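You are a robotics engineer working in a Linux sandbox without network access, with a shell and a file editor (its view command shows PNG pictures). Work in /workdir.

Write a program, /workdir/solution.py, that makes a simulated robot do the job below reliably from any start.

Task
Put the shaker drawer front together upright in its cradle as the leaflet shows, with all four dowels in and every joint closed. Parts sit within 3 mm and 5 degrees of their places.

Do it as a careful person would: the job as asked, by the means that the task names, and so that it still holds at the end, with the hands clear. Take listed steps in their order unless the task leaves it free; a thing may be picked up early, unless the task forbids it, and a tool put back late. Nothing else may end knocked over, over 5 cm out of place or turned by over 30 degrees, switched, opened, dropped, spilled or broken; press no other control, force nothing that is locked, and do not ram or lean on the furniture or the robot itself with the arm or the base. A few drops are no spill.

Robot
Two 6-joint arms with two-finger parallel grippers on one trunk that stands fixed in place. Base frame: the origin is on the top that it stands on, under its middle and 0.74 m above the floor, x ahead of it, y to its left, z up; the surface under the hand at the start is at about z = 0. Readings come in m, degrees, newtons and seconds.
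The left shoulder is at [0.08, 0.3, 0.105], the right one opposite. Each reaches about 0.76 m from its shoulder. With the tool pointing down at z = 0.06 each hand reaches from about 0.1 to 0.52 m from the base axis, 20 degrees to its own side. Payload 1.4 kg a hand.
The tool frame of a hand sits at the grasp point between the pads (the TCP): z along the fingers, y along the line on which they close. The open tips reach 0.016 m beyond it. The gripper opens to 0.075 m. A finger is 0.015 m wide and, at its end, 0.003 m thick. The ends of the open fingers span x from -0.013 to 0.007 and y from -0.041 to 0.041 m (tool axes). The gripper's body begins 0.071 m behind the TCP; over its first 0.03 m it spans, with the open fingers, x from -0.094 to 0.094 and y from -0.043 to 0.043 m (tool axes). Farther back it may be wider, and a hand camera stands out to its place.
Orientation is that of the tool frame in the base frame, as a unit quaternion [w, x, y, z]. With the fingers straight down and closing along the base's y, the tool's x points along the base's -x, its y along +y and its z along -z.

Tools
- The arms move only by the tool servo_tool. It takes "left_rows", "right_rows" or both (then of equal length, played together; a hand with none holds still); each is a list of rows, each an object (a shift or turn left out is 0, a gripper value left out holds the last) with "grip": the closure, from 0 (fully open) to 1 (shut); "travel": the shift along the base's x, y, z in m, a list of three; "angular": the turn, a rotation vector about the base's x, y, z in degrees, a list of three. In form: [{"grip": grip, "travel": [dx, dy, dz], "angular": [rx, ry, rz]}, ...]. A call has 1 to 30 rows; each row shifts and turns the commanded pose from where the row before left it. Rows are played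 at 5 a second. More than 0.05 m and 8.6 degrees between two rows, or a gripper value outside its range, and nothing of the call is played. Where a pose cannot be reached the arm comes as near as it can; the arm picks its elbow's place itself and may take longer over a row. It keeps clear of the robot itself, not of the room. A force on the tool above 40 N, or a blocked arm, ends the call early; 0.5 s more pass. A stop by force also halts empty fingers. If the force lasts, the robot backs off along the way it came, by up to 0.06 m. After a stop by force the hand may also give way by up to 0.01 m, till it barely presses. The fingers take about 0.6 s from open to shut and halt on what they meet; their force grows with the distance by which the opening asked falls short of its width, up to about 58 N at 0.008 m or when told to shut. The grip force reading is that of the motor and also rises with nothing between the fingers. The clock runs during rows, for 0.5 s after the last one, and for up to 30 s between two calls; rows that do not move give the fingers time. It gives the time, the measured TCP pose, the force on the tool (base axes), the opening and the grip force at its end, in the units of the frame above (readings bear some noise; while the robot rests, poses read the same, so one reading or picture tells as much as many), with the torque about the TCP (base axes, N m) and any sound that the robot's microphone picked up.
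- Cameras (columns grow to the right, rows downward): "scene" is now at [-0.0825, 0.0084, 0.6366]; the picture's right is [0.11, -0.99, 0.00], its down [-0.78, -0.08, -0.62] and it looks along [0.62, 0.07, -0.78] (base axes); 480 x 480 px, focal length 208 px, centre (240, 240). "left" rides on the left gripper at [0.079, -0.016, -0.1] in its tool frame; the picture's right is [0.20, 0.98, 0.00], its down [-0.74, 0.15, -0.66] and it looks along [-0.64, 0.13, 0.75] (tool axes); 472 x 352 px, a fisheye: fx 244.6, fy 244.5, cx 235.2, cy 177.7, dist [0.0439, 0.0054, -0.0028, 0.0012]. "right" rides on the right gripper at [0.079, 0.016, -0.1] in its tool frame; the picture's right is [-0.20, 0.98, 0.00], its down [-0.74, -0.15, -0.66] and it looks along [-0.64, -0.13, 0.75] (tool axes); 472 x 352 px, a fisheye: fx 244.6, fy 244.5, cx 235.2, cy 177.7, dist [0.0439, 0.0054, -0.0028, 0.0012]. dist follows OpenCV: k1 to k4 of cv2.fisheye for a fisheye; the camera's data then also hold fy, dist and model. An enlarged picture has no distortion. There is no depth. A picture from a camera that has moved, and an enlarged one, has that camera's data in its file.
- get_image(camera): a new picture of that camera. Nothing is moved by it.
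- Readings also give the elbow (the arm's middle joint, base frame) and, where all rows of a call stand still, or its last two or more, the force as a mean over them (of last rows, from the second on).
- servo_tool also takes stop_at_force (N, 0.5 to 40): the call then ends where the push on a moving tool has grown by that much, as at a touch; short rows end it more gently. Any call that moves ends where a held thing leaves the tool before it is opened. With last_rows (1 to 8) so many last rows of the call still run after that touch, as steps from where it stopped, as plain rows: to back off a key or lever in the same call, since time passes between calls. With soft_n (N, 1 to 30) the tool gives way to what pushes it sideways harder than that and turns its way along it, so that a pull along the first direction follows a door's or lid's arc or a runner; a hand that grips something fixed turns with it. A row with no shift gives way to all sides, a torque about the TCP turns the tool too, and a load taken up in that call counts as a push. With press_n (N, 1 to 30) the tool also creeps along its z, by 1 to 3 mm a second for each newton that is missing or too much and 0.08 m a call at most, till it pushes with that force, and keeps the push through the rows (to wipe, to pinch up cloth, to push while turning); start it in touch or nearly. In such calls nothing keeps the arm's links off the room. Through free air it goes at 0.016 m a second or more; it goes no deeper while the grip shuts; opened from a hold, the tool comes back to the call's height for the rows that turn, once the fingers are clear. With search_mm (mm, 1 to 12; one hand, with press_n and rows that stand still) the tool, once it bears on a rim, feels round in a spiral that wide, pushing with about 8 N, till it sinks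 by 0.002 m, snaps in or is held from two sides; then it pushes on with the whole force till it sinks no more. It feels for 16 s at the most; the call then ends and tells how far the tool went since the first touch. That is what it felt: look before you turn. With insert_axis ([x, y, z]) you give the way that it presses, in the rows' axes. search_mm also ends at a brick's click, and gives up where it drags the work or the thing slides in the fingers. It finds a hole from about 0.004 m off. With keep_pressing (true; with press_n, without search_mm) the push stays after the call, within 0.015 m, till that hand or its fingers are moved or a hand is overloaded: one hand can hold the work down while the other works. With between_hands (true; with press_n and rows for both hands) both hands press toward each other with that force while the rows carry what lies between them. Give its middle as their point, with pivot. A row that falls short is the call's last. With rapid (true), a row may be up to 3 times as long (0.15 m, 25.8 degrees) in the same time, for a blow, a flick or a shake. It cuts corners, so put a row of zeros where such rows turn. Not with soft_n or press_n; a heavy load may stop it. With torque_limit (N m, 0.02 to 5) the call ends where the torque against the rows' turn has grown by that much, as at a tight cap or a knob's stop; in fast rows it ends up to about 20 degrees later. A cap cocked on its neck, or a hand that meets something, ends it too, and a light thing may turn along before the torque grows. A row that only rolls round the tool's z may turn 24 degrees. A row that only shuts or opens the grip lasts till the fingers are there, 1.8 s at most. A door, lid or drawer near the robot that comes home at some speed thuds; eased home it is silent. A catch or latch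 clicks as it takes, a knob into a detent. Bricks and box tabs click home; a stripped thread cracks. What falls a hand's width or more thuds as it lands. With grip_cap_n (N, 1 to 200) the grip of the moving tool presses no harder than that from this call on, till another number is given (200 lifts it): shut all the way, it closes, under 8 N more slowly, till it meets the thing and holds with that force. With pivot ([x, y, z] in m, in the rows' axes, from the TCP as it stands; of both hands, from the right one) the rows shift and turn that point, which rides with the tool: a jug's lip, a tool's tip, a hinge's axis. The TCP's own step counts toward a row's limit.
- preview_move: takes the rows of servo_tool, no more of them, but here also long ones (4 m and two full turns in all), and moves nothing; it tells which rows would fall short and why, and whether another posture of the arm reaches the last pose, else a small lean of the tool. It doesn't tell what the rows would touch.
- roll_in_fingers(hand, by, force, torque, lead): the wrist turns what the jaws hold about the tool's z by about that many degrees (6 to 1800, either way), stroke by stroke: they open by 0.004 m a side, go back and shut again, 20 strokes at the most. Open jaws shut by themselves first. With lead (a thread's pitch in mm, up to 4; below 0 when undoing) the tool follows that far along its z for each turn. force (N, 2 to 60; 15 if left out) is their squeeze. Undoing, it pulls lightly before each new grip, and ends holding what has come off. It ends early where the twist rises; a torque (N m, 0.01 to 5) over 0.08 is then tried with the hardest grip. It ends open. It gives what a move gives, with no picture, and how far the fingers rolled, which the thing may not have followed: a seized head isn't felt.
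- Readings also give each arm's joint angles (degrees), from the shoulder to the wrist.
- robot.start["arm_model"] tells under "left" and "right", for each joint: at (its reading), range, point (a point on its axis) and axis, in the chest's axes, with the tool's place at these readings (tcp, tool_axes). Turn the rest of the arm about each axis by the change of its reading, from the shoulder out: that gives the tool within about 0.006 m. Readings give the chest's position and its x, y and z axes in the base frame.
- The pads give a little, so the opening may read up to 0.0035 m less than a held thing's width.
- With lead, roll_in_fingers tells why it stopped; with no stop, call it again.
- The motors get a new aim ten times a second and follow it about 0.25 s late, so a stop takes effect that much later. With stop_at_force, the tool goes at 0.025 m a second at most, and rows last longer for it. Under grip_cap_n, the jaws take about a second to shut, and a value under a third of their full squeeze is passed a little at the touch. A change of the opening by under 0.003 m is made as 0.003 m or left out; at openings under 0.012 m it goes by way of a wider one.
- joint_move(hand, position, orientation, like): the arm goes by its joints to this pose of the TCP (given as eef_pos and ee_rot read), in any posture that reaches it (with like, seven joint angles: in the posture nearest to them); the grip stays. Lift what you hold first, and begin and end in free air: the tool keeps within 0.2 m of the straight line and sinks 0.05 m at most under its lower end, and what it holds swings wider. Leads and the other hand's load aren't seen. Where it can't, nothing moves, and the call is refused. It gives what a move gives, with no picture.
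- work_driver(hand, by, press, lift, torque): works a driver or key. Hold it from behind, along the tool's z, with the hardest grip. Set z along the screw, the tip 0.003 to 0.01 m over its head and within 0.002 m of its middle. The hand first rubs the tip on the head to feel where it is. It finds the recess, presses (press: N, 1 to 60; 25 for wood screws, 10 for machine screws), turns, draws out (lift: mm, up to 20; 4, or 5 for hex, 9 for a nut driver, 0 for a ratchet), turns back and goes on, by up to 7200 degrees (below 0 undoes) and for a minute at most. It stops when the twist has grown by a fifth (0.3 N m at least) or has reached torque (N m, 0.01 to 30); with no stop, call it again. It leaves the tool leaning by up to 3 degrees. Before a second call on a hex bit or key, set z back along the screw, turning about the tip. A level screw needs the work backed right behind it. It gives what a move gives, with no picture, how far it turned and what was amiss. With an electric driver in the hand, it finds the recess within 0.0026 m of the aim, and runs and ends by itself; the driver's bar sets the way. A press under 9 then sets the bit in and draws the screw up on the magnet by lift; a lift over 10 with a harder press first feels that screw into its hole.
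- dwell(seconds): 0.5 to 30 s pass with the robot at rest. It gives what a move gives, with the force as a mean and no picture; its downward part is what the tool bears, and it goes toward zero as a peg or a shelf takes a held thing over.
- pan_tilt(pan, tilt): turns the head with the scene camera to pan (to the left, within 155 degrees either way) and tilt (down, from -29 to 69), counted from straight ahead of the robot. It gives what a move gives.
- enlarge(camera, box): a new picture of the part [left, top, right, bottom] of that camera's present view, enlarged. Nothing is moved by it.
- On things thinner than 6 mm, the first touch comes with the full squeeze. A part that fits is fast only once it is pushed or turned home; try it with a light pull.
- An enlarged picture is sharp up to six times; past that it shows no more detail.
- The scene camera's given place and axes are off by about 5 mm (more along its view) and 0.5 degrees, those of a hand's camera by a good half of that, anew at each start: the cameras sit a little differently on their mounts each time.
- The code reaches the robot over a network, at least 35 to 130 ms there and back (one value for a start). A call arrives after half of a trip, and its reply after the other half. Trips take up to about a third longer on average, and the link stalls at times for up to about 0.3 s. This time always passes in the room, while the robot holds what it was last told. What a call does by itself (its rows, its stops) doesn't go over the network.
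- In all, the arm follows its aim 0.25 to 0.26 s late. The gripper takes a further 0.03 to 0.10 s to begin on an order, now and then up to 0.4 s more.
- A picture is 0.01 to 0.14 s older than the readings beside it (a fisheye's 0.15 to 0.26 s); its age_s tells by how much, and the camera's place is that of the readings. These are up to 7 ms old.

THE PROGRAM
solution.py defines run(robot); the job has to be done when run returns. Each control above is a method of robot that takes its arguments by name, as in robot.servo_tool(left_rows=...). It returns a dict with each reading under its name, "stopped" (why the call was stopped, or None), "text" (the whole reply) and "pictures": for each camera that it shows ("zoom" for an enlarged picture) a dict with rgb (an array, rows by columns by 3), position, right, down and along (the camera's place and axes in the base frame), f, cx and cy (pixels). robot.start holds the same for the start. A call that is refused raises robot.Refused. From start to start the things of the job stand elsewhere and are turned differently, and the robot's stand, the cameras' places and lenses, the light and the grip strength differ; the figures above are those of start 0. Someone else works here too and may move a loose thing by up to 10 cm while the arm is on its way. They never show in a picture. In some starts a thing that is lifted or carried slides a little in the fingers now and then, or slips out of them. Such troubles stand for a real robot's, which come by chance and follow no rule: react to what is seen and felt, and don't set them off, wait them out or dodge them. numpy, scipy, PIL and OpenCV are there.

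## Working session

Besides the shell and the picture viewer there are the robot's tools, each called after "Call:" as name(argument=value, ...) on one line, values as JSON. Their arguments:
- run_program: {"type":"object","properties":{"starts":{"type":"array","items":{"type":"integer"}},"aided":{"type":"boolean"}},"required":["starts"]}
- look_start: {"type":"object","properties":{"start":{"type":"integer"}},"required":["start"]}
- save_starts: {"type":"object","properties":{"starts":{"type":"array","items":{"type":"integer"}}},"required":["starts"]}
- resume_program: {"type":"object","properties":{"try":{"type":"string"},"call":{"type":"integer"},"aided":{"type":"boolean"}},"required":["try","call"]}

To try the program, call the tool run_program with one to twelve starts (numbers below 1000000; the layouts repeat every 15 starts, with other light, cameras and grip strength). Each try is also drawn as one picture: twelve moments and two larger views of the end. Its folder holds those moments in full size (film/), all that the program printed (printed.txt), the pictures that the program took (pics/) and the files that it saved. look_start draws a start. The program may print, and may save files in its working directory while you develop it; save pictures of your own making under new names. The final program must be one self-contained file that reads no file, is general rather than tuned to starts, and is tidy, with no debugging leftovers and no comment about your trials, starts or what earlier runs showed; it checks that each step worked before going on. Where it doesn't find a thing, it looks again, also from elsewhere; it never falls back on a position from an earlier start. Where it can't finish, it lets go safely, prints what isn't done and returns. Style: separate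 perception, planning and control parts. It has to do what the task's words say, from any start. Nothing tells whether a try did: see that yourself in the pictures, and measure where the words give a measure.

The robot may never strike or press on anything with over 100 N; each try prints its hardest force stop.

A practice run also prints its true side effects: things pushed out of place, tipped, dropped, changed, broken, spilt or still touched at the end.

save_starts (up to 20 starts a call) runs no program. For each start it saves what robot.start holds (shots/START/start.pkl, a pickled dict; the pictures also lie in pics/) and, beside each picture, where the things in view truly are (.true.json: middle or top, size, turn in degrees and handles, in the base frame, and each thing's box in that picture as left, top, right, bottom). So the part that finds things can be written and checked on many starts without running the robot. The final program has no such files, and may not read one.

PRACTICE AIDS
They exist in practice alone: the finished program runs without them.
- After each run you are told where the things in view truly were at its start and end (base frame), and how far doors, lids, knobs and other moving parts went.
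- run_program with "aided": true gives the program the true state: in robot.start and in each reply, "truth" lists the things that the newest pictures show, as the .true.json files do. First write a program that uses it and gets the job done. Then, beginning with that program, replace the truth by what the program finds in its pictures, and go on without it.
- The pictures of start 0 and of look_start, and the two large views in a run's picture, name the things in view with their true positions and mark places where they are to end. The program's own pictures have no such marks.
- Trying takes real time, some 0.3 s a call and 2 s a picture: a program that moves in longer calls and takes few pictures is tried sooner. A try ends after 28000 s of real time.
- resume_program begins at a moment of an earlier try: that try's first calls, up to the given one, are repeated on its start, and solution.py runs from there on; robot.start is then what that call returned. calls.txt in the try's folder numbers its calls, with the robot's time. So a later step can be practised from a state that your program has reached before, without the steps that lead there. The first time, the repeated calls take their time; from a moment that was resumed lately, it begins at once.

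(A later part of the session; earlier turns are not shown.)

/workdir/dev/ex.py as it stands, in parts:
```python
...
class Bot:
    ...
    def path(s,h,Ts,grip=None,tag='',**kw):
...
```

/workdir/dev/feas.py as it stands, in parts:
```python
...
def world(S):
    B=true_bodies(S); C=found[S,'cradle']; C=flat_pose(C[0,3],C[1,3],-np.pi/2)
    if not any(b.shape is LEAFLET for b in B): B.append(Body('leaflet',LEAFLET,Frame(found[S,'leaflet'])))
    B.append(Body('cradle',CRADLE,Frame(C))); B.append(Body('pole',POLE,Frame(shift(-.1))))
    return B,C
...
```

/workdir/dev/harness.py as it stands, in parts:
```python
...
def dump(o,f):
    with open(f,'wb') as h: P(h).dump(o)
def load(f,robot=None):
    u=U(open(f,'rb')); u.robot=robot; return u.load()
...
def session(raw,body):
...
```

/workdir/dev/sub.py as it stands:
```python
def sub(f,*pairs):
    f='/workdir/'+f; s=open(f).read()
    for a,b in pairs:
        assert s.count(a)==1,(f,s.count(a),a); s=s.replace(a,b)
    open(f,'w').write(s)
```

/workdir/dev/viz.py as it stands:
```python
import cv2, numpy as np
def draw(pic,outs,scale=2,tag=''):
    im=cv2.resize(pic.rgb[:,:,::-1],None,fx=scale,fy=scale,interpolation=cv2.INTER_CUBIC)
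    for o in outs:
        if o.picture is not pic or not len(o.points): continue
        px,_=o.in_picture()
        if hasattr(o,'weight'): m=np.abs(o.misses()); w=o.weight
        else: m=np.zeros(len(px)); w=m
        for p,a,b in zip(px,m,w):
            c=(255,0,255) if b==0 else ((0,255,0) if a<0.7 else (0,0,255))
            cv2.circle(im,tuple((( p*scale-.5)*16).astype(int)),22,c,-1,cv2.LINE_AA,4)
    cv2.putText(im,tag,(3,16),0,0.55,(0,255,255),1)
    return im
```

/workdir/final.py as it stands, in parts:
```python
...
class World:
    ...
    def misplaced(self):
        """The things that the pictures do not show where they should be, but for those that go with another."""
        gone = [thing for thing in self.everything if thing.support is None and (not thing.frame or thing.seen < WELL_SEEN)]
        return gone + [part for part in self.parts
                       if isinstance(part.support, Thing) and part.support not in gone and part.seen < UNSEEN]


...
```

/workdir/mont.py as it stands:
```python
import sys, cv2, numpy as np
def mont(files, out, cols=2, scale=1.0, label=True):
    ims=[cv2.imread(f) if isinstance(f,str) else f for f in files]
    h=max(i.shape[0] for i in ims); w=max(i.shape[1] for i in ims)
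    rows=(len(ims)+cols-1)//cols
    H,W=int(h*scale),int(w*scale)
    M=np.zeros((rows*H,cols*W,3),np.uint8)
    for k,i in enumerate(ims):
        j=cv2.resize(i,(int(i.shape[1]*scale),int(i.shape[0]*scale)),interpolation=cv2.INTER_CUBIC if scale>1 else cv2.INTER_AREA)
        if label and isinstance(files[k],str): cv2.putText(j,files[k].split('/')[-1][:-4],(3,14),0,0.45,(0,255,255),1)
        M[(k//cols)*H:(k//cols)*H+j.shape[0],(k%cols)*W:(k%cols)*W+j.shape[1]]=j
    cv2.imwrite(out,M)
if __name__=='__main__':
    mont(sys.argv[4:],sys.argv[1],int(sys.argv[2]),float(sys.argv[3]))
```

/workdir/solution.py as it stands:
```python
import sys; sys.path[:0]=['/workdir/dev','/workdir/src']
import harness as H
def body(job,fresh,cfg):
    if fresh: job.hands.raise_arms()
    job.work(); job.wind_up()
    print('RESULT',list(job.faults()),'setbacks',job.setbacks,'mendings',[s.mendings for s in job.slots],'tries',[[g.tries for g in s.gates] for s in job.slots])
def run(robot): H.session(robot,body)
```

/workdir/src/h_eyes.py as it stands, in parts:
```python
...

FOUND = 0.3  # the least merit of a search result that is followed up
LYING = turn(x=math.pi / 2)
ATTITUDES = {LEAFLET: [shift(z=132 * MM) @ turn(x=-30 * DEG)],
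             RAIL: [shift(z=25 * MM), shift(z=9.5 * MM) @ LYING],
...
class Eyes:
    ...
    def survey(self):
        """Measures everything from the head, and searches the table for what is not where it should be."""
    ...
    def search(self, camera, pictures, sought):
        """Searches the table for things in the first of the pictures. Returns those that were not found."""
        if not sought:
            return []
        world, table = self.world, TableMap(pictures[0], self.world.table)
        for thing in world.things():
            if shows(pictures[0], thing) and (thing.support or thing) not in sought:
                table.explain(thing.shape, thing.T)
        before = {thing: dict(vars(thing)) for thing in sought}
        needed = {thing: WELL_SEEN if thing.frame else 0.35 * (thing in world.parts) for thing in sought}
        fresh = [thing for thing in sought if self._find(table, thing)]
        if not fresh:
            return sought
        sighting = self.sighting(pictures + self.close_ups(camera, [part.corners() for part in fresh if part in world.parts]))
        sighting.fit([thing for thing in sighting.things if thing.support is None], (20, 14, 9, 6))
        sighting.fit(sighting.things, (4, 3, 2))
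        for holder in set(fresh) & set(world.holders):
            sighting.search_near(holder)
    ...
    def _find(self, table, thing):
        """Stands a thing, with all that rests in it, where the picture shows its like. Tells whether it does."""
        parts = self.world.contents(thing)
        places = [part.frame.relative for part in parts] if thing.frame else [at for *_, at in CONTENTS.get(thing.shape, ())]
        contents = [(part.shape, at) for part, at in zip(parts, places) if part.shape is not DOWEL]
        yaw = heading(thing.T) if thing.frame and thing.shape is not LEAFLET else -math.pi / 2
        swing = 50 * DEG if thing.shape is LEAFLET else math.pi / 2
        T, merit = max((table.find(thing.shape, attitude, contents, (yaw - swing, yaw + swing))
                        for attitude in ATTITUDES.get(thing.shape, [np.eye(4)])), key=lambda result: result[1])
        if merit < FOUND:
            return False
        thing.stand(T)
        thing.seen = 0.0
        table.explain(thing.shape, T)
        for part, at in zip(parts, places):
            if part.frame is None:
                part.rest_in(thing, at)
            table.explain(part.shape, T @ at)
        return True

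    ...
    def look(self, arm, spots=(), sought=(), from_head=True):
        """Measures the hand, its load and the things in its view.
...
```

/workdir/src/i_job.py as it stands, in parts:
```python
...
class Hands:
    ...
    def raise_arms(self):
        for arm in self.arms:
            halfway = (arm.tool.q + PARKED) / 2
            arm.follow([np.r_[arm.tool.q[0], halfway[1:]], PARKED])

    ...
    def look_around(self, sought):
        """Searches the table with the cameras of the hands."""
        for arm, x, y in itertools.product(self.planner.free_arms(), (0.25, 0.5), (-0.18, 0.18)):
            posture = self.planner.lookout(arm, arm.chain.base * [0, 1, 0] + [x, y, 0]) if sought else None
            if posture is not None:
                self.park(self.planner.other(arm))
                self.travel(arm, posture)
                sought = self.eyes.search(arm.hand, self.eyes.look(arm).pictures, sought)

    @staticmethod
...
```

```bash
cd /workdir/dev; cat /tmp/s1.txt; python - <<'EOF'
import pickle,glob
for S in range(15):
    g=glob.glob(f'/workdir/runs/00[89]_start{S}/log.pkl'); print(g,[len(pickle.load(open(x,'rb'))) for x in g])
EOF
sed -n 1,60p data.py
```

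```text
0 15s rai -7,-5,1° |  WRONG rail rai -6,-2,0° | sti -9,-2,-1° | pan -5,-1,1° | dow -5,-1,-0° |  MISSING []
1 19s rai -6,1,0° | rai -1,0,1° | sti -6,3,1° | pan 0,2,0° | dow -0,0,0° |  ?dowel:0.56  ?dowel:0.52  MISSING []
Traceback (most recent call last):
  File "/workdir/dev/surveys.py", line 30, in <module>
    for S in sys.argv[1:]: make(int(S))
                           ~~~~^^^^^^^^
  File "/workdir/dev/surveys.py", line 19, in make
    t=time.time(); job.eyes.survey(); s=f'{S} {time.time()-t:.0f}s '; tb=true_bodies(S)
                   ~~~~~~~~~~~~~~~^^
  File "/workdir/src/h_eyes.py", line 57, in survey
    world, pictures = self.world, [self.overview()]
                                   ~~~~~~~~~~~~~^^
  File "/workdir/src/h_eyes.py", line 52, in overview
    tiles = [self._enlarged("scene", (x, y, x + size, y + size)) for y in (top, top + size) for x in (0, size, 2 * size)]
             ~~~~~~~~~~~~~~^^^^^^^^^^^^^^^^^^^^^^^^^^^^^^^^^^^^^
  File "/workdir/src/h_eyes.py", line 33, in _enlarged
    return self.robot.enlarge(camera=camera, box=[int(v) for v in box])["pictures"]["zoom"]
           ~~~~~~~~~~~~~~~~~~^^^^^^^^^^^^^^^^^^^^^^^^^^^^^^^^^^^^^^^^^^
  File "/workdir/dev/harness.py", line 16, in f
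    r=getattr(s.r,name)(**kw); s.n+=1; s.pics+=name in ('get_image','enlarge')
  File "/workdir/dev/surveys.py", line 11, in enlarge
    if len(s.got)<7: return s.get_image()
                            ~~~~~~~~~~~^^
  File "/workdir/dev/surveys.py", line 9, in get_image
    def get_image(s,**k): s.got.append(s.L.pop(0)); return s.got[-1]
                                       ~~~~~~~^^^
IndexError: pop from empty list
['/workdir/runs/008_start0/log.pkl'] [9]
['/workdir/runs/008_start1/log.pkl'] [9]
['/workdir/runs/008_start2/log.pkl'] [6]
['/workdir/runs/008_start3/log.pkl'] [9]
['/workdir/runs/008_start4/log.pkl'] [6]
['/workdir/runs/008_start5/log.pkl'] [9]
['/workdir/runs/008_start6/log.pkl'] [9]
['/workdir/runs/008_start7/log.pkl'] [9]
['/workdir/runs/009_start8/log.pkl'] [6]
['/workdir/runs/009_start9/log.pkl'] [9]
['/workdir/runs/009_start10/log.pkl'] [9]
['/workdir/runs/009_start11/log.pkl'] [6]
['/workdir/runs/009_start12/log.pkl'] [6]
['/workdir/runs/009_start13/log.pkl'] [9]
['/workdir/runs/009_start14/log.pkl'] [9]
import sys; sys.path[:0]=['/workdir/dev','/workdir/src','/workdir']
from c_search import *
import pickle,time,json,glob
from mont import mont
LEAN=shift(z=.1325)@turn(x=-36*DEG)
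def truth(S):
    d={}
    for f in glob.glob(f'/workdir/shots/*/pics/*.true.json'):
        if int(f.split('/')[3])%15==S%15:
            for x in json.load(open(f))['things']: d.setdefault((x['name'],round(x['centre'][0]*50+.013),round(x['centre'][1]*50+.013)),x)
    return list(d.values())
def survey_data(S):
    L=pickle.load(open(glob.glob(f'/workdir/runs/00[89]_start{S}/log.pkl')[0],'rb'))
    wide=L[2][3]['pictures']['scene']; tiles=[l[3]['pictures']['zoom'] for l in L[3:]]
    return wide,tiles
SH={'grooved rail':RAIL,'middle muntin':MUNTIN,'end stile':STILE,'inset panel':PANEL,'wooden dowel':DOWEL,'dowel holder':DOWEL_HOLDER,'panel holder':PANEL_HOLDER,'stile holder':STILE_HOLDER,'leaflet':LEAFLET}
def true_bodies(S):
    B=[]
    for x in truth(S):
        c=x['centre']; T=flat_pose(c[0],c[1],x['yaw']*DEG,0 if 'holder' in x['name'] or x['name']=='leaflet' else c[2])
        if x['name']=='leaflet': T=T@LEAN
        if x['tilt']>170: T=T@turn(x=np.pi)
        B.append(Body(x['name'],SH[x['name']],Frame(T)))
    return B
```

```bash
cd /workdir; cat > dev/sol_survey.py <<'EOF'
import sys; sys.path[:0]=['/workdir/dev','/workdir/src']
import harness as H, pickle
class Rec:
    def __init__(s,r): s.r=r; s.start=r.start; s.all=[]; s.Refused=r.Refused
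    def __getattr__(s,name):
        def f(**kw):
            r=getattr(s.r,name)(**kw); s.all.append((name,kw,r)); return r
        return f
def run(robot):
    rec=Rec(robot)
    def body(job,fresh,cfg):
        job.hands.raise_arms(); job.eyes.survey(); H.dump(job,'job.pkl'); job.eyes.survey()
        print(' '.join(f'{t.name}:{t.seen:.2f}' for t in job.world.everything))
    H.session(rec,body)
    pickle.dump((robot.start,rec.all),open('all.pkl','wb'))
EOF
cp dev/sol_survey.py solution.py; cat dev/cfg.json
```

```text
{"upto":11,"verbose":1}
```

Call:
run_program(starts=[0,1,2,3,4,5,6,7])

```text
start 0: the program ran to its end; ended at 22 s after 18 calls; force stops 0; side effects: none; picture: runs/022_start0/film.png
truly, at the start (base frame, m): grooved rail middle [0.222, 0.306, 0.025], turned -99.0 degrees; grooved rail middle [0.249, -0.206, 0.025], turned -94.0 degrees; middle muntin middle [0.548, 0.423, 0.064], turned -66.0 degrees; end stile middle [0.513, 0.501, 0.064], turned -66.0 degrees; inset panel middle [0.461, -0.28, 0.06], turned -105.0 degrees; wooden dowel middle [0.359, -0.264, 0.025], turned -17.0 degrees; wooden dowel middle [0.335, -0.341, 0.025], turned -17.0 degrees; end stile middle [0.582, 0.345, 0.064], turned 114.0 degrees; inset panel middle [0.542, -0.301, 0.06], turned -105.0 degrees; wooden dowel middle [0.347, -0.303, 0.025], turned -17.0 degrees; wooden dowel middle [0.323, -0.379, 0.025], turned -17.0 degrees; dowel holder middle [0.341, -0.322, 0.01], turned -107.0 degrees; panel holder middle [0.501, -0.291, 0.013], turned -105.0 degrees; stile holder middle [0.548, 0.423, 0.01], turned -66.0 degrees; leaflet middle [0.575, 0.041, 0.133], turned -84.0 degrees
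truly, at the end (base frame, m): grooved rail middle [0.222, 0.306, 0.025], turned -99.0 degrees; grooved rail middle [0.249, -0.206, 0.025], turned -94.0 degrees; middle muntin middle [0.548, 0.423, 0.064], turned -66.0 degrees; end stile middle [0.513, 0.501, 0.064], turned -66.0 degrees; inset panel middle [0.461, -0.28, 0.06], turned -105.0 degrees; end stile middle [0.582, 0.345, 0.064], turned 114.0 degrees; inset panel middle [0.542, -0.301, 0.06], turned -105.0 degrees
  [11] fit | lea:0.83/119 cra:0.99/197 rai:0.96/232 rai:0.93/214 sti:0.84/44 pan:0.93/73 dow:0.98/106 sti:0.75/23 mun:0.88/23 sti:0.96/27 pan:0.91/32 pan:0.93/29 dow:0.68/21 dow:0.71/20 dow:0.81/20 dow:0.84/18
search scene ['leaflet', 'cradle', 'rail', 'rail', 'stile holder', 'panel holder', 'dowel holder'] not found []
  [18] fit | lea:0.80/73 cra:0.98/109 rai:0.95/99 rai:0.96/112 sti:0.98/52 pan:0.95/38 dow:0.98/49 sti:0.96/24 mun:0.86/28 sti:0.96/22 pan:0.88/16 pan:0.96/27
leaflet:0.80 cradle:0.98 rail:0.95 rail:0.96 stile holder:0.98 panel holder:0.95 dowel holder:0.98 stile:0.96 muntin:0.86 stile:0.96 panel:0.88 panel:0.96 dowel:0.68 dowel:0.71 dowel:0.81 dowel:0.84
@18 end
49 s real

start 1: the program ran to its end; ended at 21 s after 18 calls; force stops 0; side effects: none; picture: runs/022_start1/film.png
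truly, at the start (base frame, m): grooved rail middle [0.291, 0.389, 0.025], turned -89.0 degrees; grooved rail middle [0.168, -0.18, 0.025], turned -90.0 degrees; middle muntin middle [0.531, 0.448, 0.064], turned -61.0 degrees; end stile middle [0.489, 0.522, 0.064], turned -61.0 degrees; inset panel middle [0.472, -0.277, 0.06], turned -92.0 degrees; wooden dowel middle [0.303, -0.253, 0.025], turned 0.0 degrees; wooden dowel middle [0.303, -0.333, 0.025], turned 0.0 degrees; end stile middle [0.572, 0.374, 0.064], turned 119.0 degrees; inset panel middle [0.556, -0.28, 0.06], turned -92.0 degrees; wooden dowel middle [0.303, -0.293, 0.025], turned 0.0 degrees; wooden dowel middle [0.303, -0.373, 0.025], turned 0.0 degrees; dowel holder middle [0.303, -0.313, 0.01], turned -90.0 degrees; panel holder middle [0.514, -0.278, 0.013], turned -92.0 degrees; stile holder middle [0.531, 0.448, 0.01], turned -61.0 degrees; leaflet middle [0.562, 0.047, 0.133], turned -94.0 degrees
truly, at the end (base frame, m): grooved rail middle [0.291, 0.389, 0.025], turned -89.0 degrees; grooved rail middle [0.168, -0.18, 0.025], turned -90.0 degrees; middle muntin middle [0.531, 0.448, 0.064], turned -61.0 degrees; end stile middle [0.489, 0.522, 0.064], turned -61.0 degrees; inset panel middle [0.472, -0.277, 0.06], turned -92.0 degrees; end stile middle [0.572, 0.374, 0.064], turned 119.0 degrees; inset panel middle [0.556, -0.28, 0.06], turned -92.0 degrees
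  moved rail [-1.7 -6.9  0.   0.   0.  -0.5]
  [11] fit | lea:0.81/107 cra:0.94/233 rai:1.00/209 rai:1.00/216 sti:0.99/103 pan:0.97/63 dow:0.99/104 sti:0.80/39 mun:0.92/60 sti:0.98/41 pan:0.85/19 pan:0.93/27 dow:0.64/24 dow:0.61/22 dow:0.67/23 dow:0.95/20
search scene ['leaflet', 'cradle', 'rail', 'rail', 'stile holder', 'panel holder', 'dowel holder'] not found []
  [18] fit | lea:0.80/82 cra:0.98/127 rai:0.99/101 rai:0.99/94 sti:0.98/46 pan:0.97/39 dow:0.98/51 sti:0.96/23 mun:0.92/37 sti:0.96/25 pan:0.89/18 pan:0.96/27 dow:0.54/12 dow:0.64/10 dow:0.73/10 dow:0.91/10
leaflet:0.80 cradle:0.98 rail:0.99 rail:0.99 stile holder:0.98 panel holder:0.97 dowel holder:0.98 stile:0.96 muntin:0.92 stile:0.96 panel:0.89 panel:0.96 dowel:0.54 dowel:0.61 dowel:0.67 dowel:0.95
@18 end
55 s real

start 2: the program ran to its end; ended at 21 s after 18 calls; force stops 0; side effects: none; picture: runs/022_start2/film.png
truly, at the start (base frame, m): grooved rail middle [0.206, 0.398, 0.025], turned -109.0 degrees; grooved rail middle [0.166, -0.171, 0.025], turned -84.0 degrees; middle muntin middle [0.423, 0.434, 0.064], turned -107.0 degrees; end stile middle [0.449, 0.515, 0.064], turned -107.0 degrees; inset panel middle [0.484, -0.281, 0.06], turned -75.0 degrees; wooden dowel middle [0.26, -0.174, 0.025], turned 32.0 degrees; wooden dowel middle [0.302, -0.242, 0.025], turned 32.0 degrees; end stile middle [0.398, 0.353, 0.064], turned 73.0 degrees; inset panel middle [0.565, -0.258, 0.06], turned -75.0 degrees; wooden dowel middle [0.281, -0.208, 0.025], turned 32.0 degrees; wooden dowel middle [0.323, -0.276, 0.025], turned 32.0 degrees; panel holder middle [0.525, -0.269, 0.013], turned -75.0 degrees; dowel holder middle [0.292, -0.225, 0.01], turned -58.0 degrees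; stile holder middle [0.423, 0.434, 0.01], turned -107.0 degrees; leaflet middle [0.564, 0.067, 0.133], turned -92.0 degrees
truly, at the end (base frame, m): grooved rail middle [0.206, 0.398, 0.025], turned -109.0 degrees; grooved rail middle [0.166, -0.171, 0.025], turned -84.0 degrees; middle muntin middle [0.423, 0.434, 0.064], turned -107.0 degrees; end stile middle [0.449, 0.515, 0.064], turned -107.0 degrees; inset panel middle [0.484, -0.281, 0.06], turned -75.0 degrees; end stile middle [0.398, 0.353, 0.064], turned 73.0 degrees; inset panel middle [0.565, -0.258, 0.06], turned -75.0 degrees
  [11] fit | lea:0.81/63 cra:0.99/176 rai:0.88/213 rai:0.87/175 sti:0.75/63 pan:0.98/48 dow:0.99/92 sti:0.86/20 mun:0.98/45 sti:0.57/39 pan:0.95/19 dow:0.94/16 dow:0.53/16 dow:0.64/13 dow:0.64/13
search scene ['leaflet', 'cradle', 'rail', 'rail', 'stile holder', 'panel holder', 'dowel holder'] not found []
  [18] fit | lea:0.81/63 cra:0.99/104 rai:0.88/100 rai:0.96/67 sti:0.97/32 pan:0.97/32 dow:0.98/41 sti:0.92/24 mun:0.89/26 sti:0.97/28 pan:0.95/19
leaflet:0.81 cradle:0.99 rail:0.88 rail:0.96 stile holder:0.97 panel holder:0.97 dowel holder:0.98 stile:0.92 muntin:0.89 stile:0.97 panel:0.95 panel:1.00 dowel:0.53 dowel:0.64 dowel:0.64 dowel:0.94
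@18 end
46 s real

start 3: the program ran to its end; ended at 26 s after 20 calls; force stops 0; side effects: none; picture: runs/022_start3/film.png
truly, at the start (base frame, m): grooved rail middle [0.142, -0.084, 0.025], turned -91.0 degrees; grooved rail middle [0.1, -0.559, 0.025], turned -96.0 degrees; middle muntin middle [0.443, 0.144, 0.064], turned -77.0 degrees; end stile middle [0.424, 0.227, 0.064], turned -77.0 degrees; inset panel middle [0.364, -0.588, 0.06], turned -105.0 degrees; wooden dowel middle [0.262, -0.628, 0.025], turned 9.0 degrees; end stile middle [0.462, 0.061, 0.064], turned 103.0 degrees; inset panel middle [0.445, -0.609, 0.06], turned -105.0 degrees; wooden dowel middle [0.268, -0.668, 0.025], turned 9.0 degrees; stile holder middle [0.443, 0.144, 0.01], turned -77.0 degrees; dowel holder middle [0.259, -0.608, 0.01], turned -81.0 degrees; panel holder middle [0.404, -0.598, 0.013], turned -105.0 degrees
truly, at the end (base frame, m): grooved rail middle [0.142, -0.084, 0.025], turned -91.0 degrees; grooved rail middle [0.1, -0.559, 0.025], turned -96.0 degrees; middle muntin middle [0.443, 0.144, 0.064], turned -77.0 degrees; end stile middle [0.424, 0.227, 0.064], turned -77.0 degrees; inset panel middle [0.364, -0.588, 0.06], turned -105.0 degrees; wooden dowel middle [0.25, -0.549, 0.025], turned 9.0 degrees; wooden dowel middle [0.262, -0.628, 0.025], turned 9.0 degrees; end stile middle [0.462, 0.061, 0.064], turned 103.0 degrees; inset panel middle [0.445, -0.609, 0.06], turned -105.0 degrees; wooden dowel middle [0.256, -0.588, 0.025], turned 9.0 degrees; wooden dowel middle [0.268, -0.668, 0.025], turned 9.0 degrees
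  moved dowel holder [-9.7  1.9 -0.   0.  -0.  -0.4]
  [12] fit ?rail:0.00 | lea:0.83/132 cra:0.98/250 rai:1.00/226 sti:0.97/73 pan:0.98/50 dow:0.98/53 sti:0.97/39 mun:0.96/48 sti:0.98/51 pan:0.80/9 pan:0.91/21 dow:0.75/23 dow:0.74/18
search scene ['leaflet', 'cradle', 'rail', 'rail', 'stile holder', 'panel holder', 'dowel holder'] not found ['rail']
  [19] fit | lea:0.76/92 cra:0.99/136 rai:0.94/123 sti:0.97/59 pan:0.97/29 dow:0.92/24 sti:0.97/39 mun:0.98/48 sti:0.98/48 pan:0.91/21
  [20] fit ?rail:0.00 | lea:0.76/92 cra:0.99/143 rai:0.94/123 sti:0.97/59 pan:0.98/44 dow:0.96/53 sti:0.97/39 mun:0.98/48 sti:0.98/48 pan:0.82/10 pan:0.91/22 dow:0.76/20 dow:0.74/18
search scene ['rail'] not found ['rail']
leaflet:0.76 cradle:0.99 rail:0.94 rail:1.00 stile holder:0.97 panel holder:0.98 dowel holder:0.96 stile:0.97 muntin:0.98 stile:0.98 panel:1.00 panel:0.91 dowel:0.76 dowel:0.74 dowel:1.00 dowel:1.00
@20 end
57 s real

start 4: the program ran to its end; ended at 23 s after 19 calls; force stops 0; side effects: none; picture: runs/022_start4/film.png
truly, at the start (base frame, m): grooved rail middle [0.274, 0.303, 0.025], turned -102.0 degrees; grooved rail middle [0.151, -0.202, 0.025], turned -85.0 degrees; middle muntin middle [0.502, 0.464, 0.064], turned -88.0 degrees; end stile middle [0.5, 0.549, 0.064], turned -88.0 degrees; inset panel middle [0.519, -0.271, 0.06], turned -124.0 degrees; wooden dowel middle [0.305, -0.221, 0.025], turned -39.0 degrees; wooden dowel middle [0.254, -0.284, 0.025], turned -39.0 degrees; end stile middle [0.505, 0.379, 0.064], turned 92.0 degrees; inset panel middle [0.588, -0.318, 0.06], turned -124.0 degrees; wooden dowel middle [0.279, -0.253, 0.025], turned -39.0 degrees; wooden dowel middle [0.229, -0.315, 0.025], turned -39.0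 degrees; dowel holder middle [0.267, -0.268, 0.01], turned -129.0 degrees; panel holder middle [0.554, -0.295, 0.013], turned -124.0 degrees; stile holder middle [0.502, 0.464, 0.01], turned -88.0 degrees; leaflet middle [0.58, 0.111, 0.133], turned -90.0 degrees
truly, at the end (base frame, m): grooved rail middle [0.274, 0.303, 0.025], turned -102.0 degrees; grooved rail middle [0.151, -0.202, 0.025], turned -85.0 degrees; middle muntin middle [0.502, 0.464, 0.064], turned -88.0 degrees; end stile middle [0.5, 0.549, 0.064], turned -88.0 degrees; inset panel middle [0.519, -0.271, 0.06], turned -124.0 degrees; wooden dowel middle [0.305, -0.221, 0.025], turned -39.0 degrees; wooden dowel middle [0.254, -0.284, 0.025], turned -39.0 degrees; end stile middle [0.505, 0.379, 0.064], turned 92.0 degrees; inset panel middle [0.588, -0.318, 0.06], turned -124.0 degrees; wooden dowel middle [0.279, -0.253, 0.025], turned -39.0 degrees; wooden dowel middle [0.229, -0.315, 0.025], turned -39.0 degrees
  moved rail [ 1.1 -5.6  0.1 -0.   0.1  0.6]
  [11] fit ?rail:0.43 | lea:0.83/110 cra:0.99/213 rai:0.99/226 sti:0.97/88 pan:0.95/41 dow:0.99/118 sti:0.97/39 mun:0.96/49 sti:0.96/54 pan:0.94/15 pan:0.88/16 dow:0.66/28 dow:0.63/26 dow:0.66/28 dow:0.67/26
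search scene ['leaflet', 'cradle', 'rail', 'rail', 'stile holder', 'panel holder', 'dowel holder'] not found []
  [19] fit | lea:0.80/80 cra:0.99/166 rai:0.94/194 rai:0.98/97 sti:0.95/41 pan:0.95/41 dow:0.98/118 sti:0.96/24 mun:0.97/31 sti:0.97/35 pan:0.88/15 pan:0.76/16 dow:0.67/26 dow:0.67/26 dow:0.69/28 dow:0.67/26
leaflet:0.80 cradle:0.99 rail:0.94 rail:0.98 stile holder:0.95 panel holder:0.95 dowel holder:0.98 stile:0.96 muntin:0.97 stile:0.97 panel:0.88 panel:0.76 dowel:0.67 dowel:0.67 dowel:0.69 dowel:0.67
@19 end
51 s real

start 5: the program ran to its end; ended at 22 s after 18 calls; force stops 0; side effects: none; picture: runs/022_start5/film.png
truly, at the start (base frame, m): grooved rail middle [0.219, 0.383, 0.025], turned -93.0 degrees; grooved rail middle [0.179, -0.223, 0.025], turned -92.0 degrees; middle muntin middle [0.48, 0.473, 0.064], turned -98.0 degrees; end stile middle [0.491, 0.557, 0.064], turned -98.0 degrees; inset panel middle [0.456, -0.284, 0.06], turned -105.0 degrees; wooden dowel middle [0.317, -0.254, 0.025], turned 16.0 degrees; wooden dowel middle [0.34, -0.33, 0.025], turned 16.0 degrees; end stile middle [0.468, 0.389, 0.064], turned 82.0 degrees; inset panel middle [0.537, -0.306, 0.06], turned -105.0 degrees; wooden dowel middle [0.328, -0.292, 0.025], turned 16.0 degrees; wooden dowel middle [0.351, -0.369, 0.025], turned 16.0 degrees; dowel holder middle [0.334, -0.311, 0.01], turned -74.0 degrees; panel holder middle [0.496, -0.295, 0.013], turned -105.0 degrees; stile holder middle [0.48, 0.473, 0.01], turned -98.0 degrees; leaflet middle [0.591, 0.074, 0.133], turned -85.0 degrees
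truly, at the end (base frame, m): grooved rail middle [0.219, 0.383, 0.025], turned -93.0 degrees; grooved rail middle [0.179, -0.223, 0.025], turned -92.0 degrees; middle muntin middle [0.48, 0.473, 0.064], turned -98.0 degrees; end stile middle [0.491, 0.557, 0.064], turned -98.0 degrees; inset panel middle [0.456, -0.284, 0.06], turned -105.0 degrees; wooden dowel middle [0.34, -0.33, 0.025], turned 16.0 degrees; end stile middle [0.468, 0.389, 0.064], turned 82.0 degrees; inset panel middle [0.537, -0.306, 0.06], turned -105.0 degrees; wooden dowel middle [0.351, -0.369, 0.025], turned 16.0 degrees
  moved rail [-6.  -5.1  0.1 -0.   0.2  0.3]
  [11] fit | lea:0.83/92 cra:0.99/223 rai:0.85/220 rai:0.99/204 sti:0.99/88 pan:0.93/71 dow:0.95/103 sti:0.91/21 mun:0.94/46 sti:0.97/57 pan:0.95/19 pan:0.97/32 dow:0.63/26 dow:0.64/24 dow:0.57/22 dow:0.95/18
search scene ['leaflet', 'cradle', 'rail', 'rail', 'stile holder', 'panel holder', 'dowel holder'] not found []
  [18] fit | lea:0.77/83 cra:0.99/143 rai:0.83/109 rai:0.97/95 sti:0.98/42 pan:0.93/43 dow:0.94/52 sti:0.90/20 mun:0.88/32 sti:0.95/39 pan:0.88/16 pan:0.97/31 dow:0.64/13 dow:0.62/12 dow:0.54/12 dow:0.82/10
leaflet:0.77 cradle:0.99 rail:0.83 rail:0.97 stile holder:0.98 panel holder:0.93 dowel holder:0.94 stile:0.90 muntin:0.88 stile:0.95 panel:0.88 panel:0.97 dowel:0.64 dowel:0.62 dowel:0.54 dowel:0.95
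@18 end
49 s real

start 6: the program ran to its end; ended at 23 s after 18 calls; force stops 0; side effects: none; picture: runs/022_start6/film.png
truly, at the start (base frame, m): grooved rail middle [0.313, 0.329, 0.025], turned -109.0 degrees; grooved rail middle [0.207, -0.256, 0.025], turned -91.0 degrees; middle muntin middle [0.505, 0.462, 0.064], turned -120.0 degrees; end stile middle [0.547, 0.536, 0.064], turned -120.0 degrees; inset panel middle [0.513, -0.284, 0.06], turned -111.0 degrees; wooden dowel middle [0.278, -0.19, 0.025], turned 21.0 degrees; wooden dowel middle [0.307, -0.265, 0.025], turned 21.0 degrees; end stile middle [0.462, 0.389, 0.064], turned 60.0 degrees; inset panel middle [0.592, -0.315, 0.06], turned -111.0 degrees; wooden dowel middle [0.293, -0.228, 0.025], turned 21.0 degrees; wooden dowel middle [0.322, -0.302, 0.025], turned 21.0 degrees; dowel holder middle [0.3, -0.246, 0.01], turned -69.0 degrees; panel holder middle [0.553, -0.3, 0.013], turned -111.0 degrees; stile holder middle [0.505, 0.462, 0.01], turned -120.0 degrees; leaflet middle [0.58, 0.095, 0.133], turned -102.0 degrees
truly, at the end (base frame, m): grooved rail middle [0.313, 0.329, 0.025], turned -109.0 degrees; grooved rail middle [0.207, -0.256, 0.025], turned -91.0 degrees; middle muntin middle [0.505, 0.462, 0.064], turned -120.0 degrees; end stile middle [0.547, 0.536, 0.064], turned -120.0 degrees; inset panel middle [0.513, -0.284, 0.06], turned -111.0 degrees; end stile middle [0.462, 0.389, 0.064], turned 60.0 degrees; inset panel middle [0.592, -0.315, 0.06], turned -111.0 degrees
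  moved rail [-4.1 -6.5  0.  -0.1 -0.   0.4]
  [11] fit | lea:0.89/137 cra:0.99/177 rai:0.98/228 rai:0.94/202 sti:0.99/71 pan:0.98/58 dow:0.98/101 sti:0.96/23 mun:0.86/41 sti:0.98/60 pan:0.89/17 pan:0.90/9 dow:0.62/33 dow:0.65/30 dow:0.61/22 dow:0.95/21
search scene ['leaflet', 'cradle', 'rail', 'rail', 'stile holder', 'panel holder', 'dowel holder'] not found []
  [18] fit | lea:0.80/92 cra:0.98/104 rai:0.99/92 rai:0.91/97 sti:0.97/29 pan:0.97/37 dow:0.98/47 sti:0.89/18 mun:0.86/21 sti:0.96/22 pan:0.89/17 pan:0.90/9 dow:0.56/15 dow:0.60/14 dow:0.55/10 dow:0.90/9
leaflet:0.80 cradle:0.98 rail:0.99 rail:0.91 stile holder:0.97 panel holder:0.97 dowel holder:0.98 stile:0.89 muntin:0.86 stile:0.96 panel:0.89 panel:1.00 dowel:0.56 dowel:0.60 dowel:0.61 dowel:0.95
@18 end
58 s real

start 7: the program ran to its end; ended at 24 s after 18 calls; force stops 0; side effects: none; picture: runs/022_start7/film.png
truly, at the start (base frame, m): grooved rail middle [0.125, 0.012, 0.025], turned -88.0 degrees; grooved rail middle [0.215, -0.46, 0.025], turned -106.0 degrees; middle muntin middle [0.49, 0.17, 0.064], turned -62.0 degrees; end stile middle [0.45, 0.245, 0.064], turned -62.0 degrees; inset panel middle [0.44, -0.602, 0.06], turned -90.0 degrees; wooden dowel middle [0.344, -0.583, 0.025], turned -6.0 degrees; end stile middle [0.53, 0.095, 0.064], turned 118.0 degrees; inset panel middle [0.524, -0.603, 0.06], turned -90.0 degrees; wooden dowel middle [0.339, -0.623, 0.025], turned -6.0 degrees; stile holder middle [0.49, 0.17, 0.01], turned -62.0 degrees; dowel holder middle [0.346, -0.563, 0.01], turned -96.0 degrees; panel holder middle [0.482, -0.603, 0.013], turned -90.0 degrees
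truly, at the end (base frame, m): grooved rail middle [0.125, 0.012, 0.025], turned -88.0 degrees; grooved rail middle [0.215, -0.46, 0.025], turned -106.0 degrees; middle muntin middle [0.49, 0.17, 0.064], turned -62.0 degrees; end stile middle [0.45, 0.245, 0.064], turned -62.0 degrees; inset panel middle [0.44, -0.602, 0.06], turned -90.0 degrees; end stile middle [0.53, 0.095, 0.064], turned 118.0 degrees; inset panel middle [0.524, -0.603, 0.06], turned -90.0 degrees
  moved stile holder [ -1.  -12.   -0.    0.   -0.    0.8]
  moved rail [ 2.  -6.7 -0.3  0.  -0.1  0.2]
  moved rail [ 0.5  6.   0.   0.  -0.   0.6]
  [11] fit | lea:0.82/101 cra:0.99/224 rai:0.96/224 rai:0.95/177 sti:0.98/60 pan:0.97/36 dow:0.99/96 sti:0.97/37 mun:0.95/36 sti:0.92/36 pan:0.93/27 pan:0.96/24 dow:0.76/20 dow:0.78/17 dow:0.59/16 dow:0.94/16
search scene ['leaflet', 'cradle', 'rail', 'rail', 'stile holder', 'panel holder', 'dowel holder'] not found []
  [18] fit | lea:0.75/82 cra:0.98/140 rai:0.95/110 rai:0.94/80 sti:0.96/54 pan:0.95/19 dow:0.98/42 sti:0.97/36 mun:0.92/35 sti:0.89/36 pan:0.91/21 pan:0.96/24
leaflet:0.75 cradle:0.98 rail:0.95 rail:0.94 stile holder:0.96 panel holder:0.95 dowel holder:0.98 stile:0.97 muntin:0.92 stile:0.89 panel:0.91 panel:0.96 dowel:0.76 dowel:0.78 dowel:0.59 dowel:0.94
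@18 end
56 s real
```

View /workdir/runs/022_start3/fits/0012.jpg

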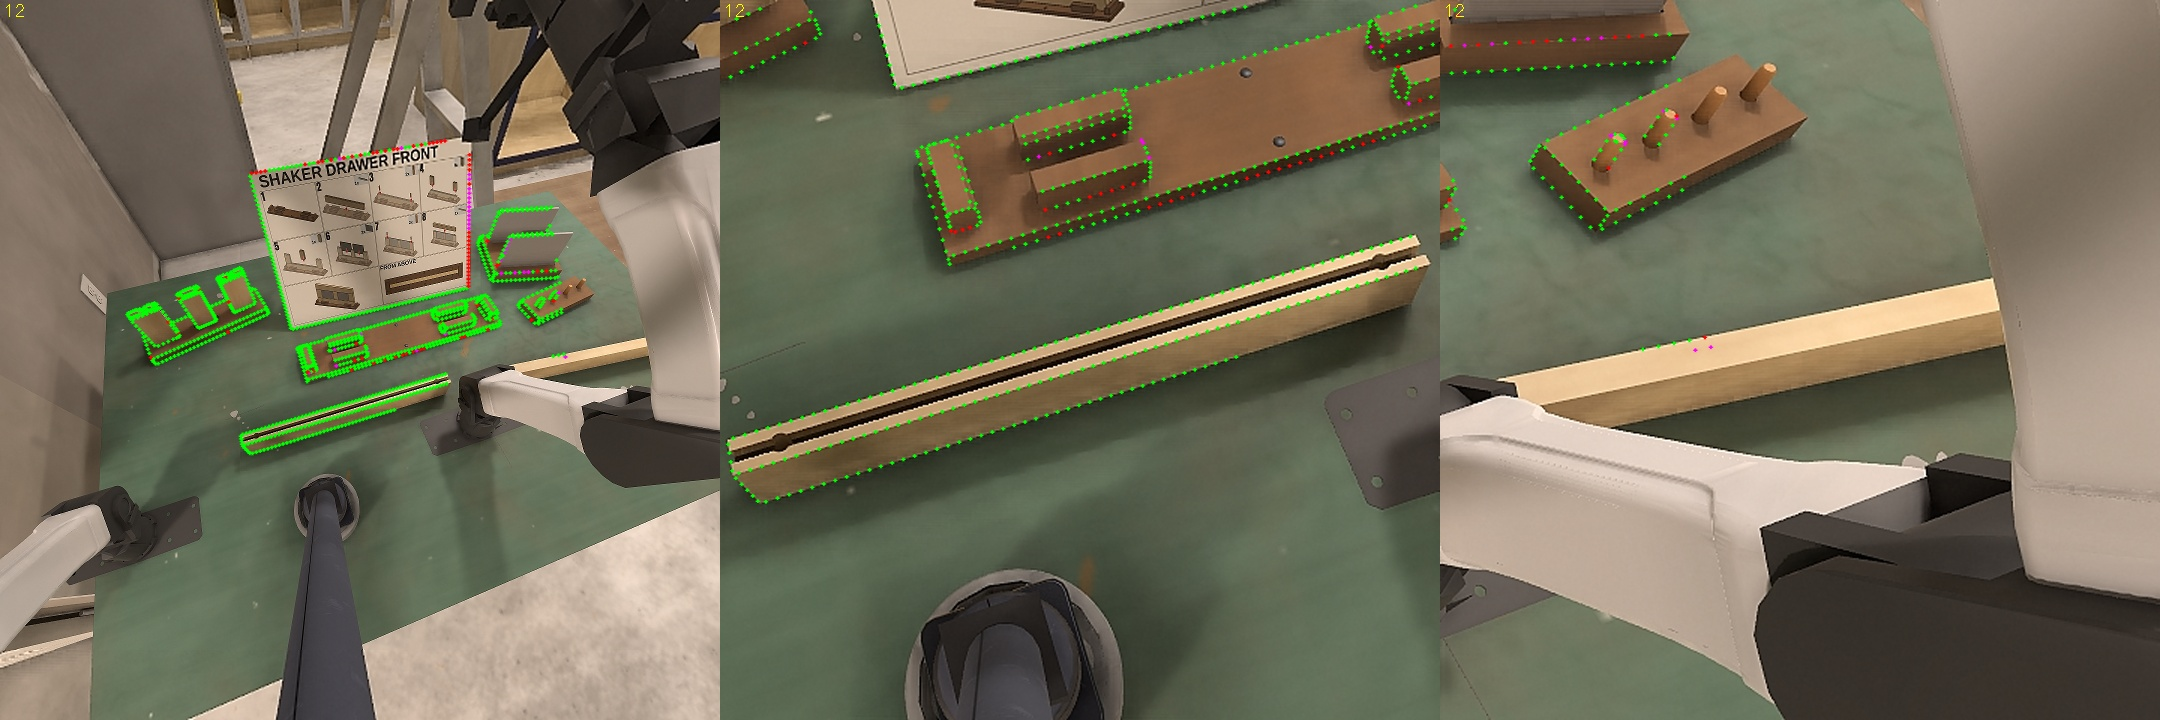

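```bash
cd /workdir; cat > /tmp/e1.py <<'EOF'
from sub import sub
sub('src/h_eyes.py',
('''FOUND = 0.3  # the least merit of a search result that is followed up
''','''FOUND = 0.3  # the least merit of a search result that is followed up
UNCHECKED = 0.35  # counts as the share that was seen of such a result, until a picture shows enough of it
'''),
('''0.35 * (thing in world.parts)''','''UNCHECKED * (thing in world.parts)'''),
('''        thing.seen = 0.0
''','''        thing.seen = UNCHECKED
'''))
sub('src/i_job.py',
('''                sought = self.eyes.search(arm.hand, self.eyes.look(arm).pictures, sought)
''','''                pictures = self.eyes.look(arm).pictures
                sought = self.eyes.search(arm.hand, pictures, [thing for thing in sought if thing in self.world.misplaced()])
'''))
EOF
PYTHONPATH=dev:. python /tmp/e1.py; cat dev/feas5.py dev/feas3.py | head -120
```

```text
import os; os.environ['OMP_NUM_THREADS']='1'; os.environ['OPENBLAS_NUM_THREADS']='1'
import harness as H, sys, time
from i_job import *
from feas3 import put, th
def nm(g): return f'(x{g.T[0,3]*1000:.0f} z{g.T[2,3]*1000:.0f} θ{th(g)})'
for S in sys.argv[1:]:
    job=H.migrate(H.load(f'jobs/{S}.pkl')); w=job.world; P=job.planner; t=time.time(); s=f'L{S}:'
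    for k,slot in enumerate(job.slots):
        pr=P.prospects(slot)
        if slot.shape is PANEL:
            h=w.holders[1]; T=P.better_place(h,[pr]+([P.prospects(job.slots[7])] if k==6 else []))
            if T is not None:
                s+=f' SLIDE{np.round((T[:2,3]-h.T[:2,3])/MM)} {(heading(T)-heading(h.T))/DEG:.0f}°'
                s+=' '+''.join('ok' if P.repick(p,T@p.frame.relative,[h,*w.contents(h)]) else '-' for p in w.contents(h)); h.frame.move_to(T)
        o=P.pick(slot,pr)
        if o is None: s+=f' | {slot.name} NONE'; put(job,slot,P.loose_parts(slot.shape)[0]); continue
        cost,arm,part,g=o; s+=f' | {arm.hand[0]}{cost:.1f}'
        q0=arm.tool.q; sup=(part.frame,part.support); part.ride_on(arm); part.frame.relative=inverse(g.T); arm.held=part; arm.opening=g.width
        for _ in range(3):
            c=P.place_costs(arm,slot,[arm.grasp(GRASPS[slot.shape])])[0][0]
            if c<pr[arm][1]+1.5: break
            tk=P.other(arm); t1=time.time(); m=P.meeting(arm,P.onward(pr[tk],GRASPS[slot.shape]))
            if m is None: s+=' NOMEET'; break
            p=(arm.chain.forward(m[0])@part.frame.relative)[:3,3]
            s+=f' →{tk.hand[0]}@{np.round(p/MM).astype(int)}'; arm.held=None; arm.opening=0.075; arm=tk; g=m[1]; part.ride_on(arm); part.frame.relative=inverse(g.T); arm.held=part; arm.opening=g.width
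        if slot.shape is PANEL or c>4: s+=f' {c:.1f}{nm(g)}'
        arm.held=None; arm.opening=0.075; put(job,slot,part)
        if slot.shape in (DOWEL,PANEL) or k==10:
            w.things(); s+=' P'+','.join((lambda o:f'{o[0].hand[0]}{180-lean(o[1])/DEG:.0f}' if o else 'NONE')(P.pressing(transform(part.T,np.array([x,0,slot.shape.high[2]*slot.nominal[2,2]])),slot.seat.press)) for x in slot.seat.points)
    print(s,f'{time.time()-t:.0f}s',flush=True)
import os; os.environ['OMP_NUM_THREADS']='1'; os.environ['OPENBLAS_NUM_THREADS']='1'
import harness as H, sys, time
from i_job import *
def th(g): return round(np.degrees(np.arctan2(g.T[0,2] if abs(g.T[0,2])>abs(g.T[1,2]) else g.T[1,2],-g.T[2,2])))
def put(job,slot,part):
    part.rest_in(job.world.cradle,slot.nominal); part.sit_in(job.world.cradle,slot.nominal); slot.part=part
if __name__=='__main__':
  for S in sys.argv[1:]:
    job=H.load(f'jobs/{S}.pkl'); print('L',S,'cradle yaw',round(heading(job.world.cradle.T)/DEG)); t=time.time()
    for slot in job.slots:
        G=GRASPS[slot.shape]; gc=np.array([g.cost for g in G]); s=''; opts=[]
        parts=[p for p in job.world.parts if p.shape is slot.shape and p.slot is None]
        for arm in job.arms:
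            pl=job.place_costs(arm,slot,G)[0]+gc
            s+=f' || {arm.hand[0]} place {pl.min():.1f}'
            for p in parts:
                pk=job.pick_costs(arm,p,G)[0]; b=np.argmin(pk+pl); opts.append(((pk+pl)[b],(pk+gc).min(),p))
                if np.isfinite(pk).any() and slot.shape is not DOWEL: s+=f' | pick {(pk+gc).min():.1f} both {(pk+pl)[b]:.1f}'+(f' θ{th(G[b])} x{G[b].T[0,3]*1000:.0f}' if np.isfinite((pk+pl)[b]) else '')
        best=min(opts,key=lambda o:o[:2])
        if best[0]>4 or slot.shape is PANEL: print('  ',slot.name,f'{best[0]:.1f}',s)
        put(job,slot,best[2])
```

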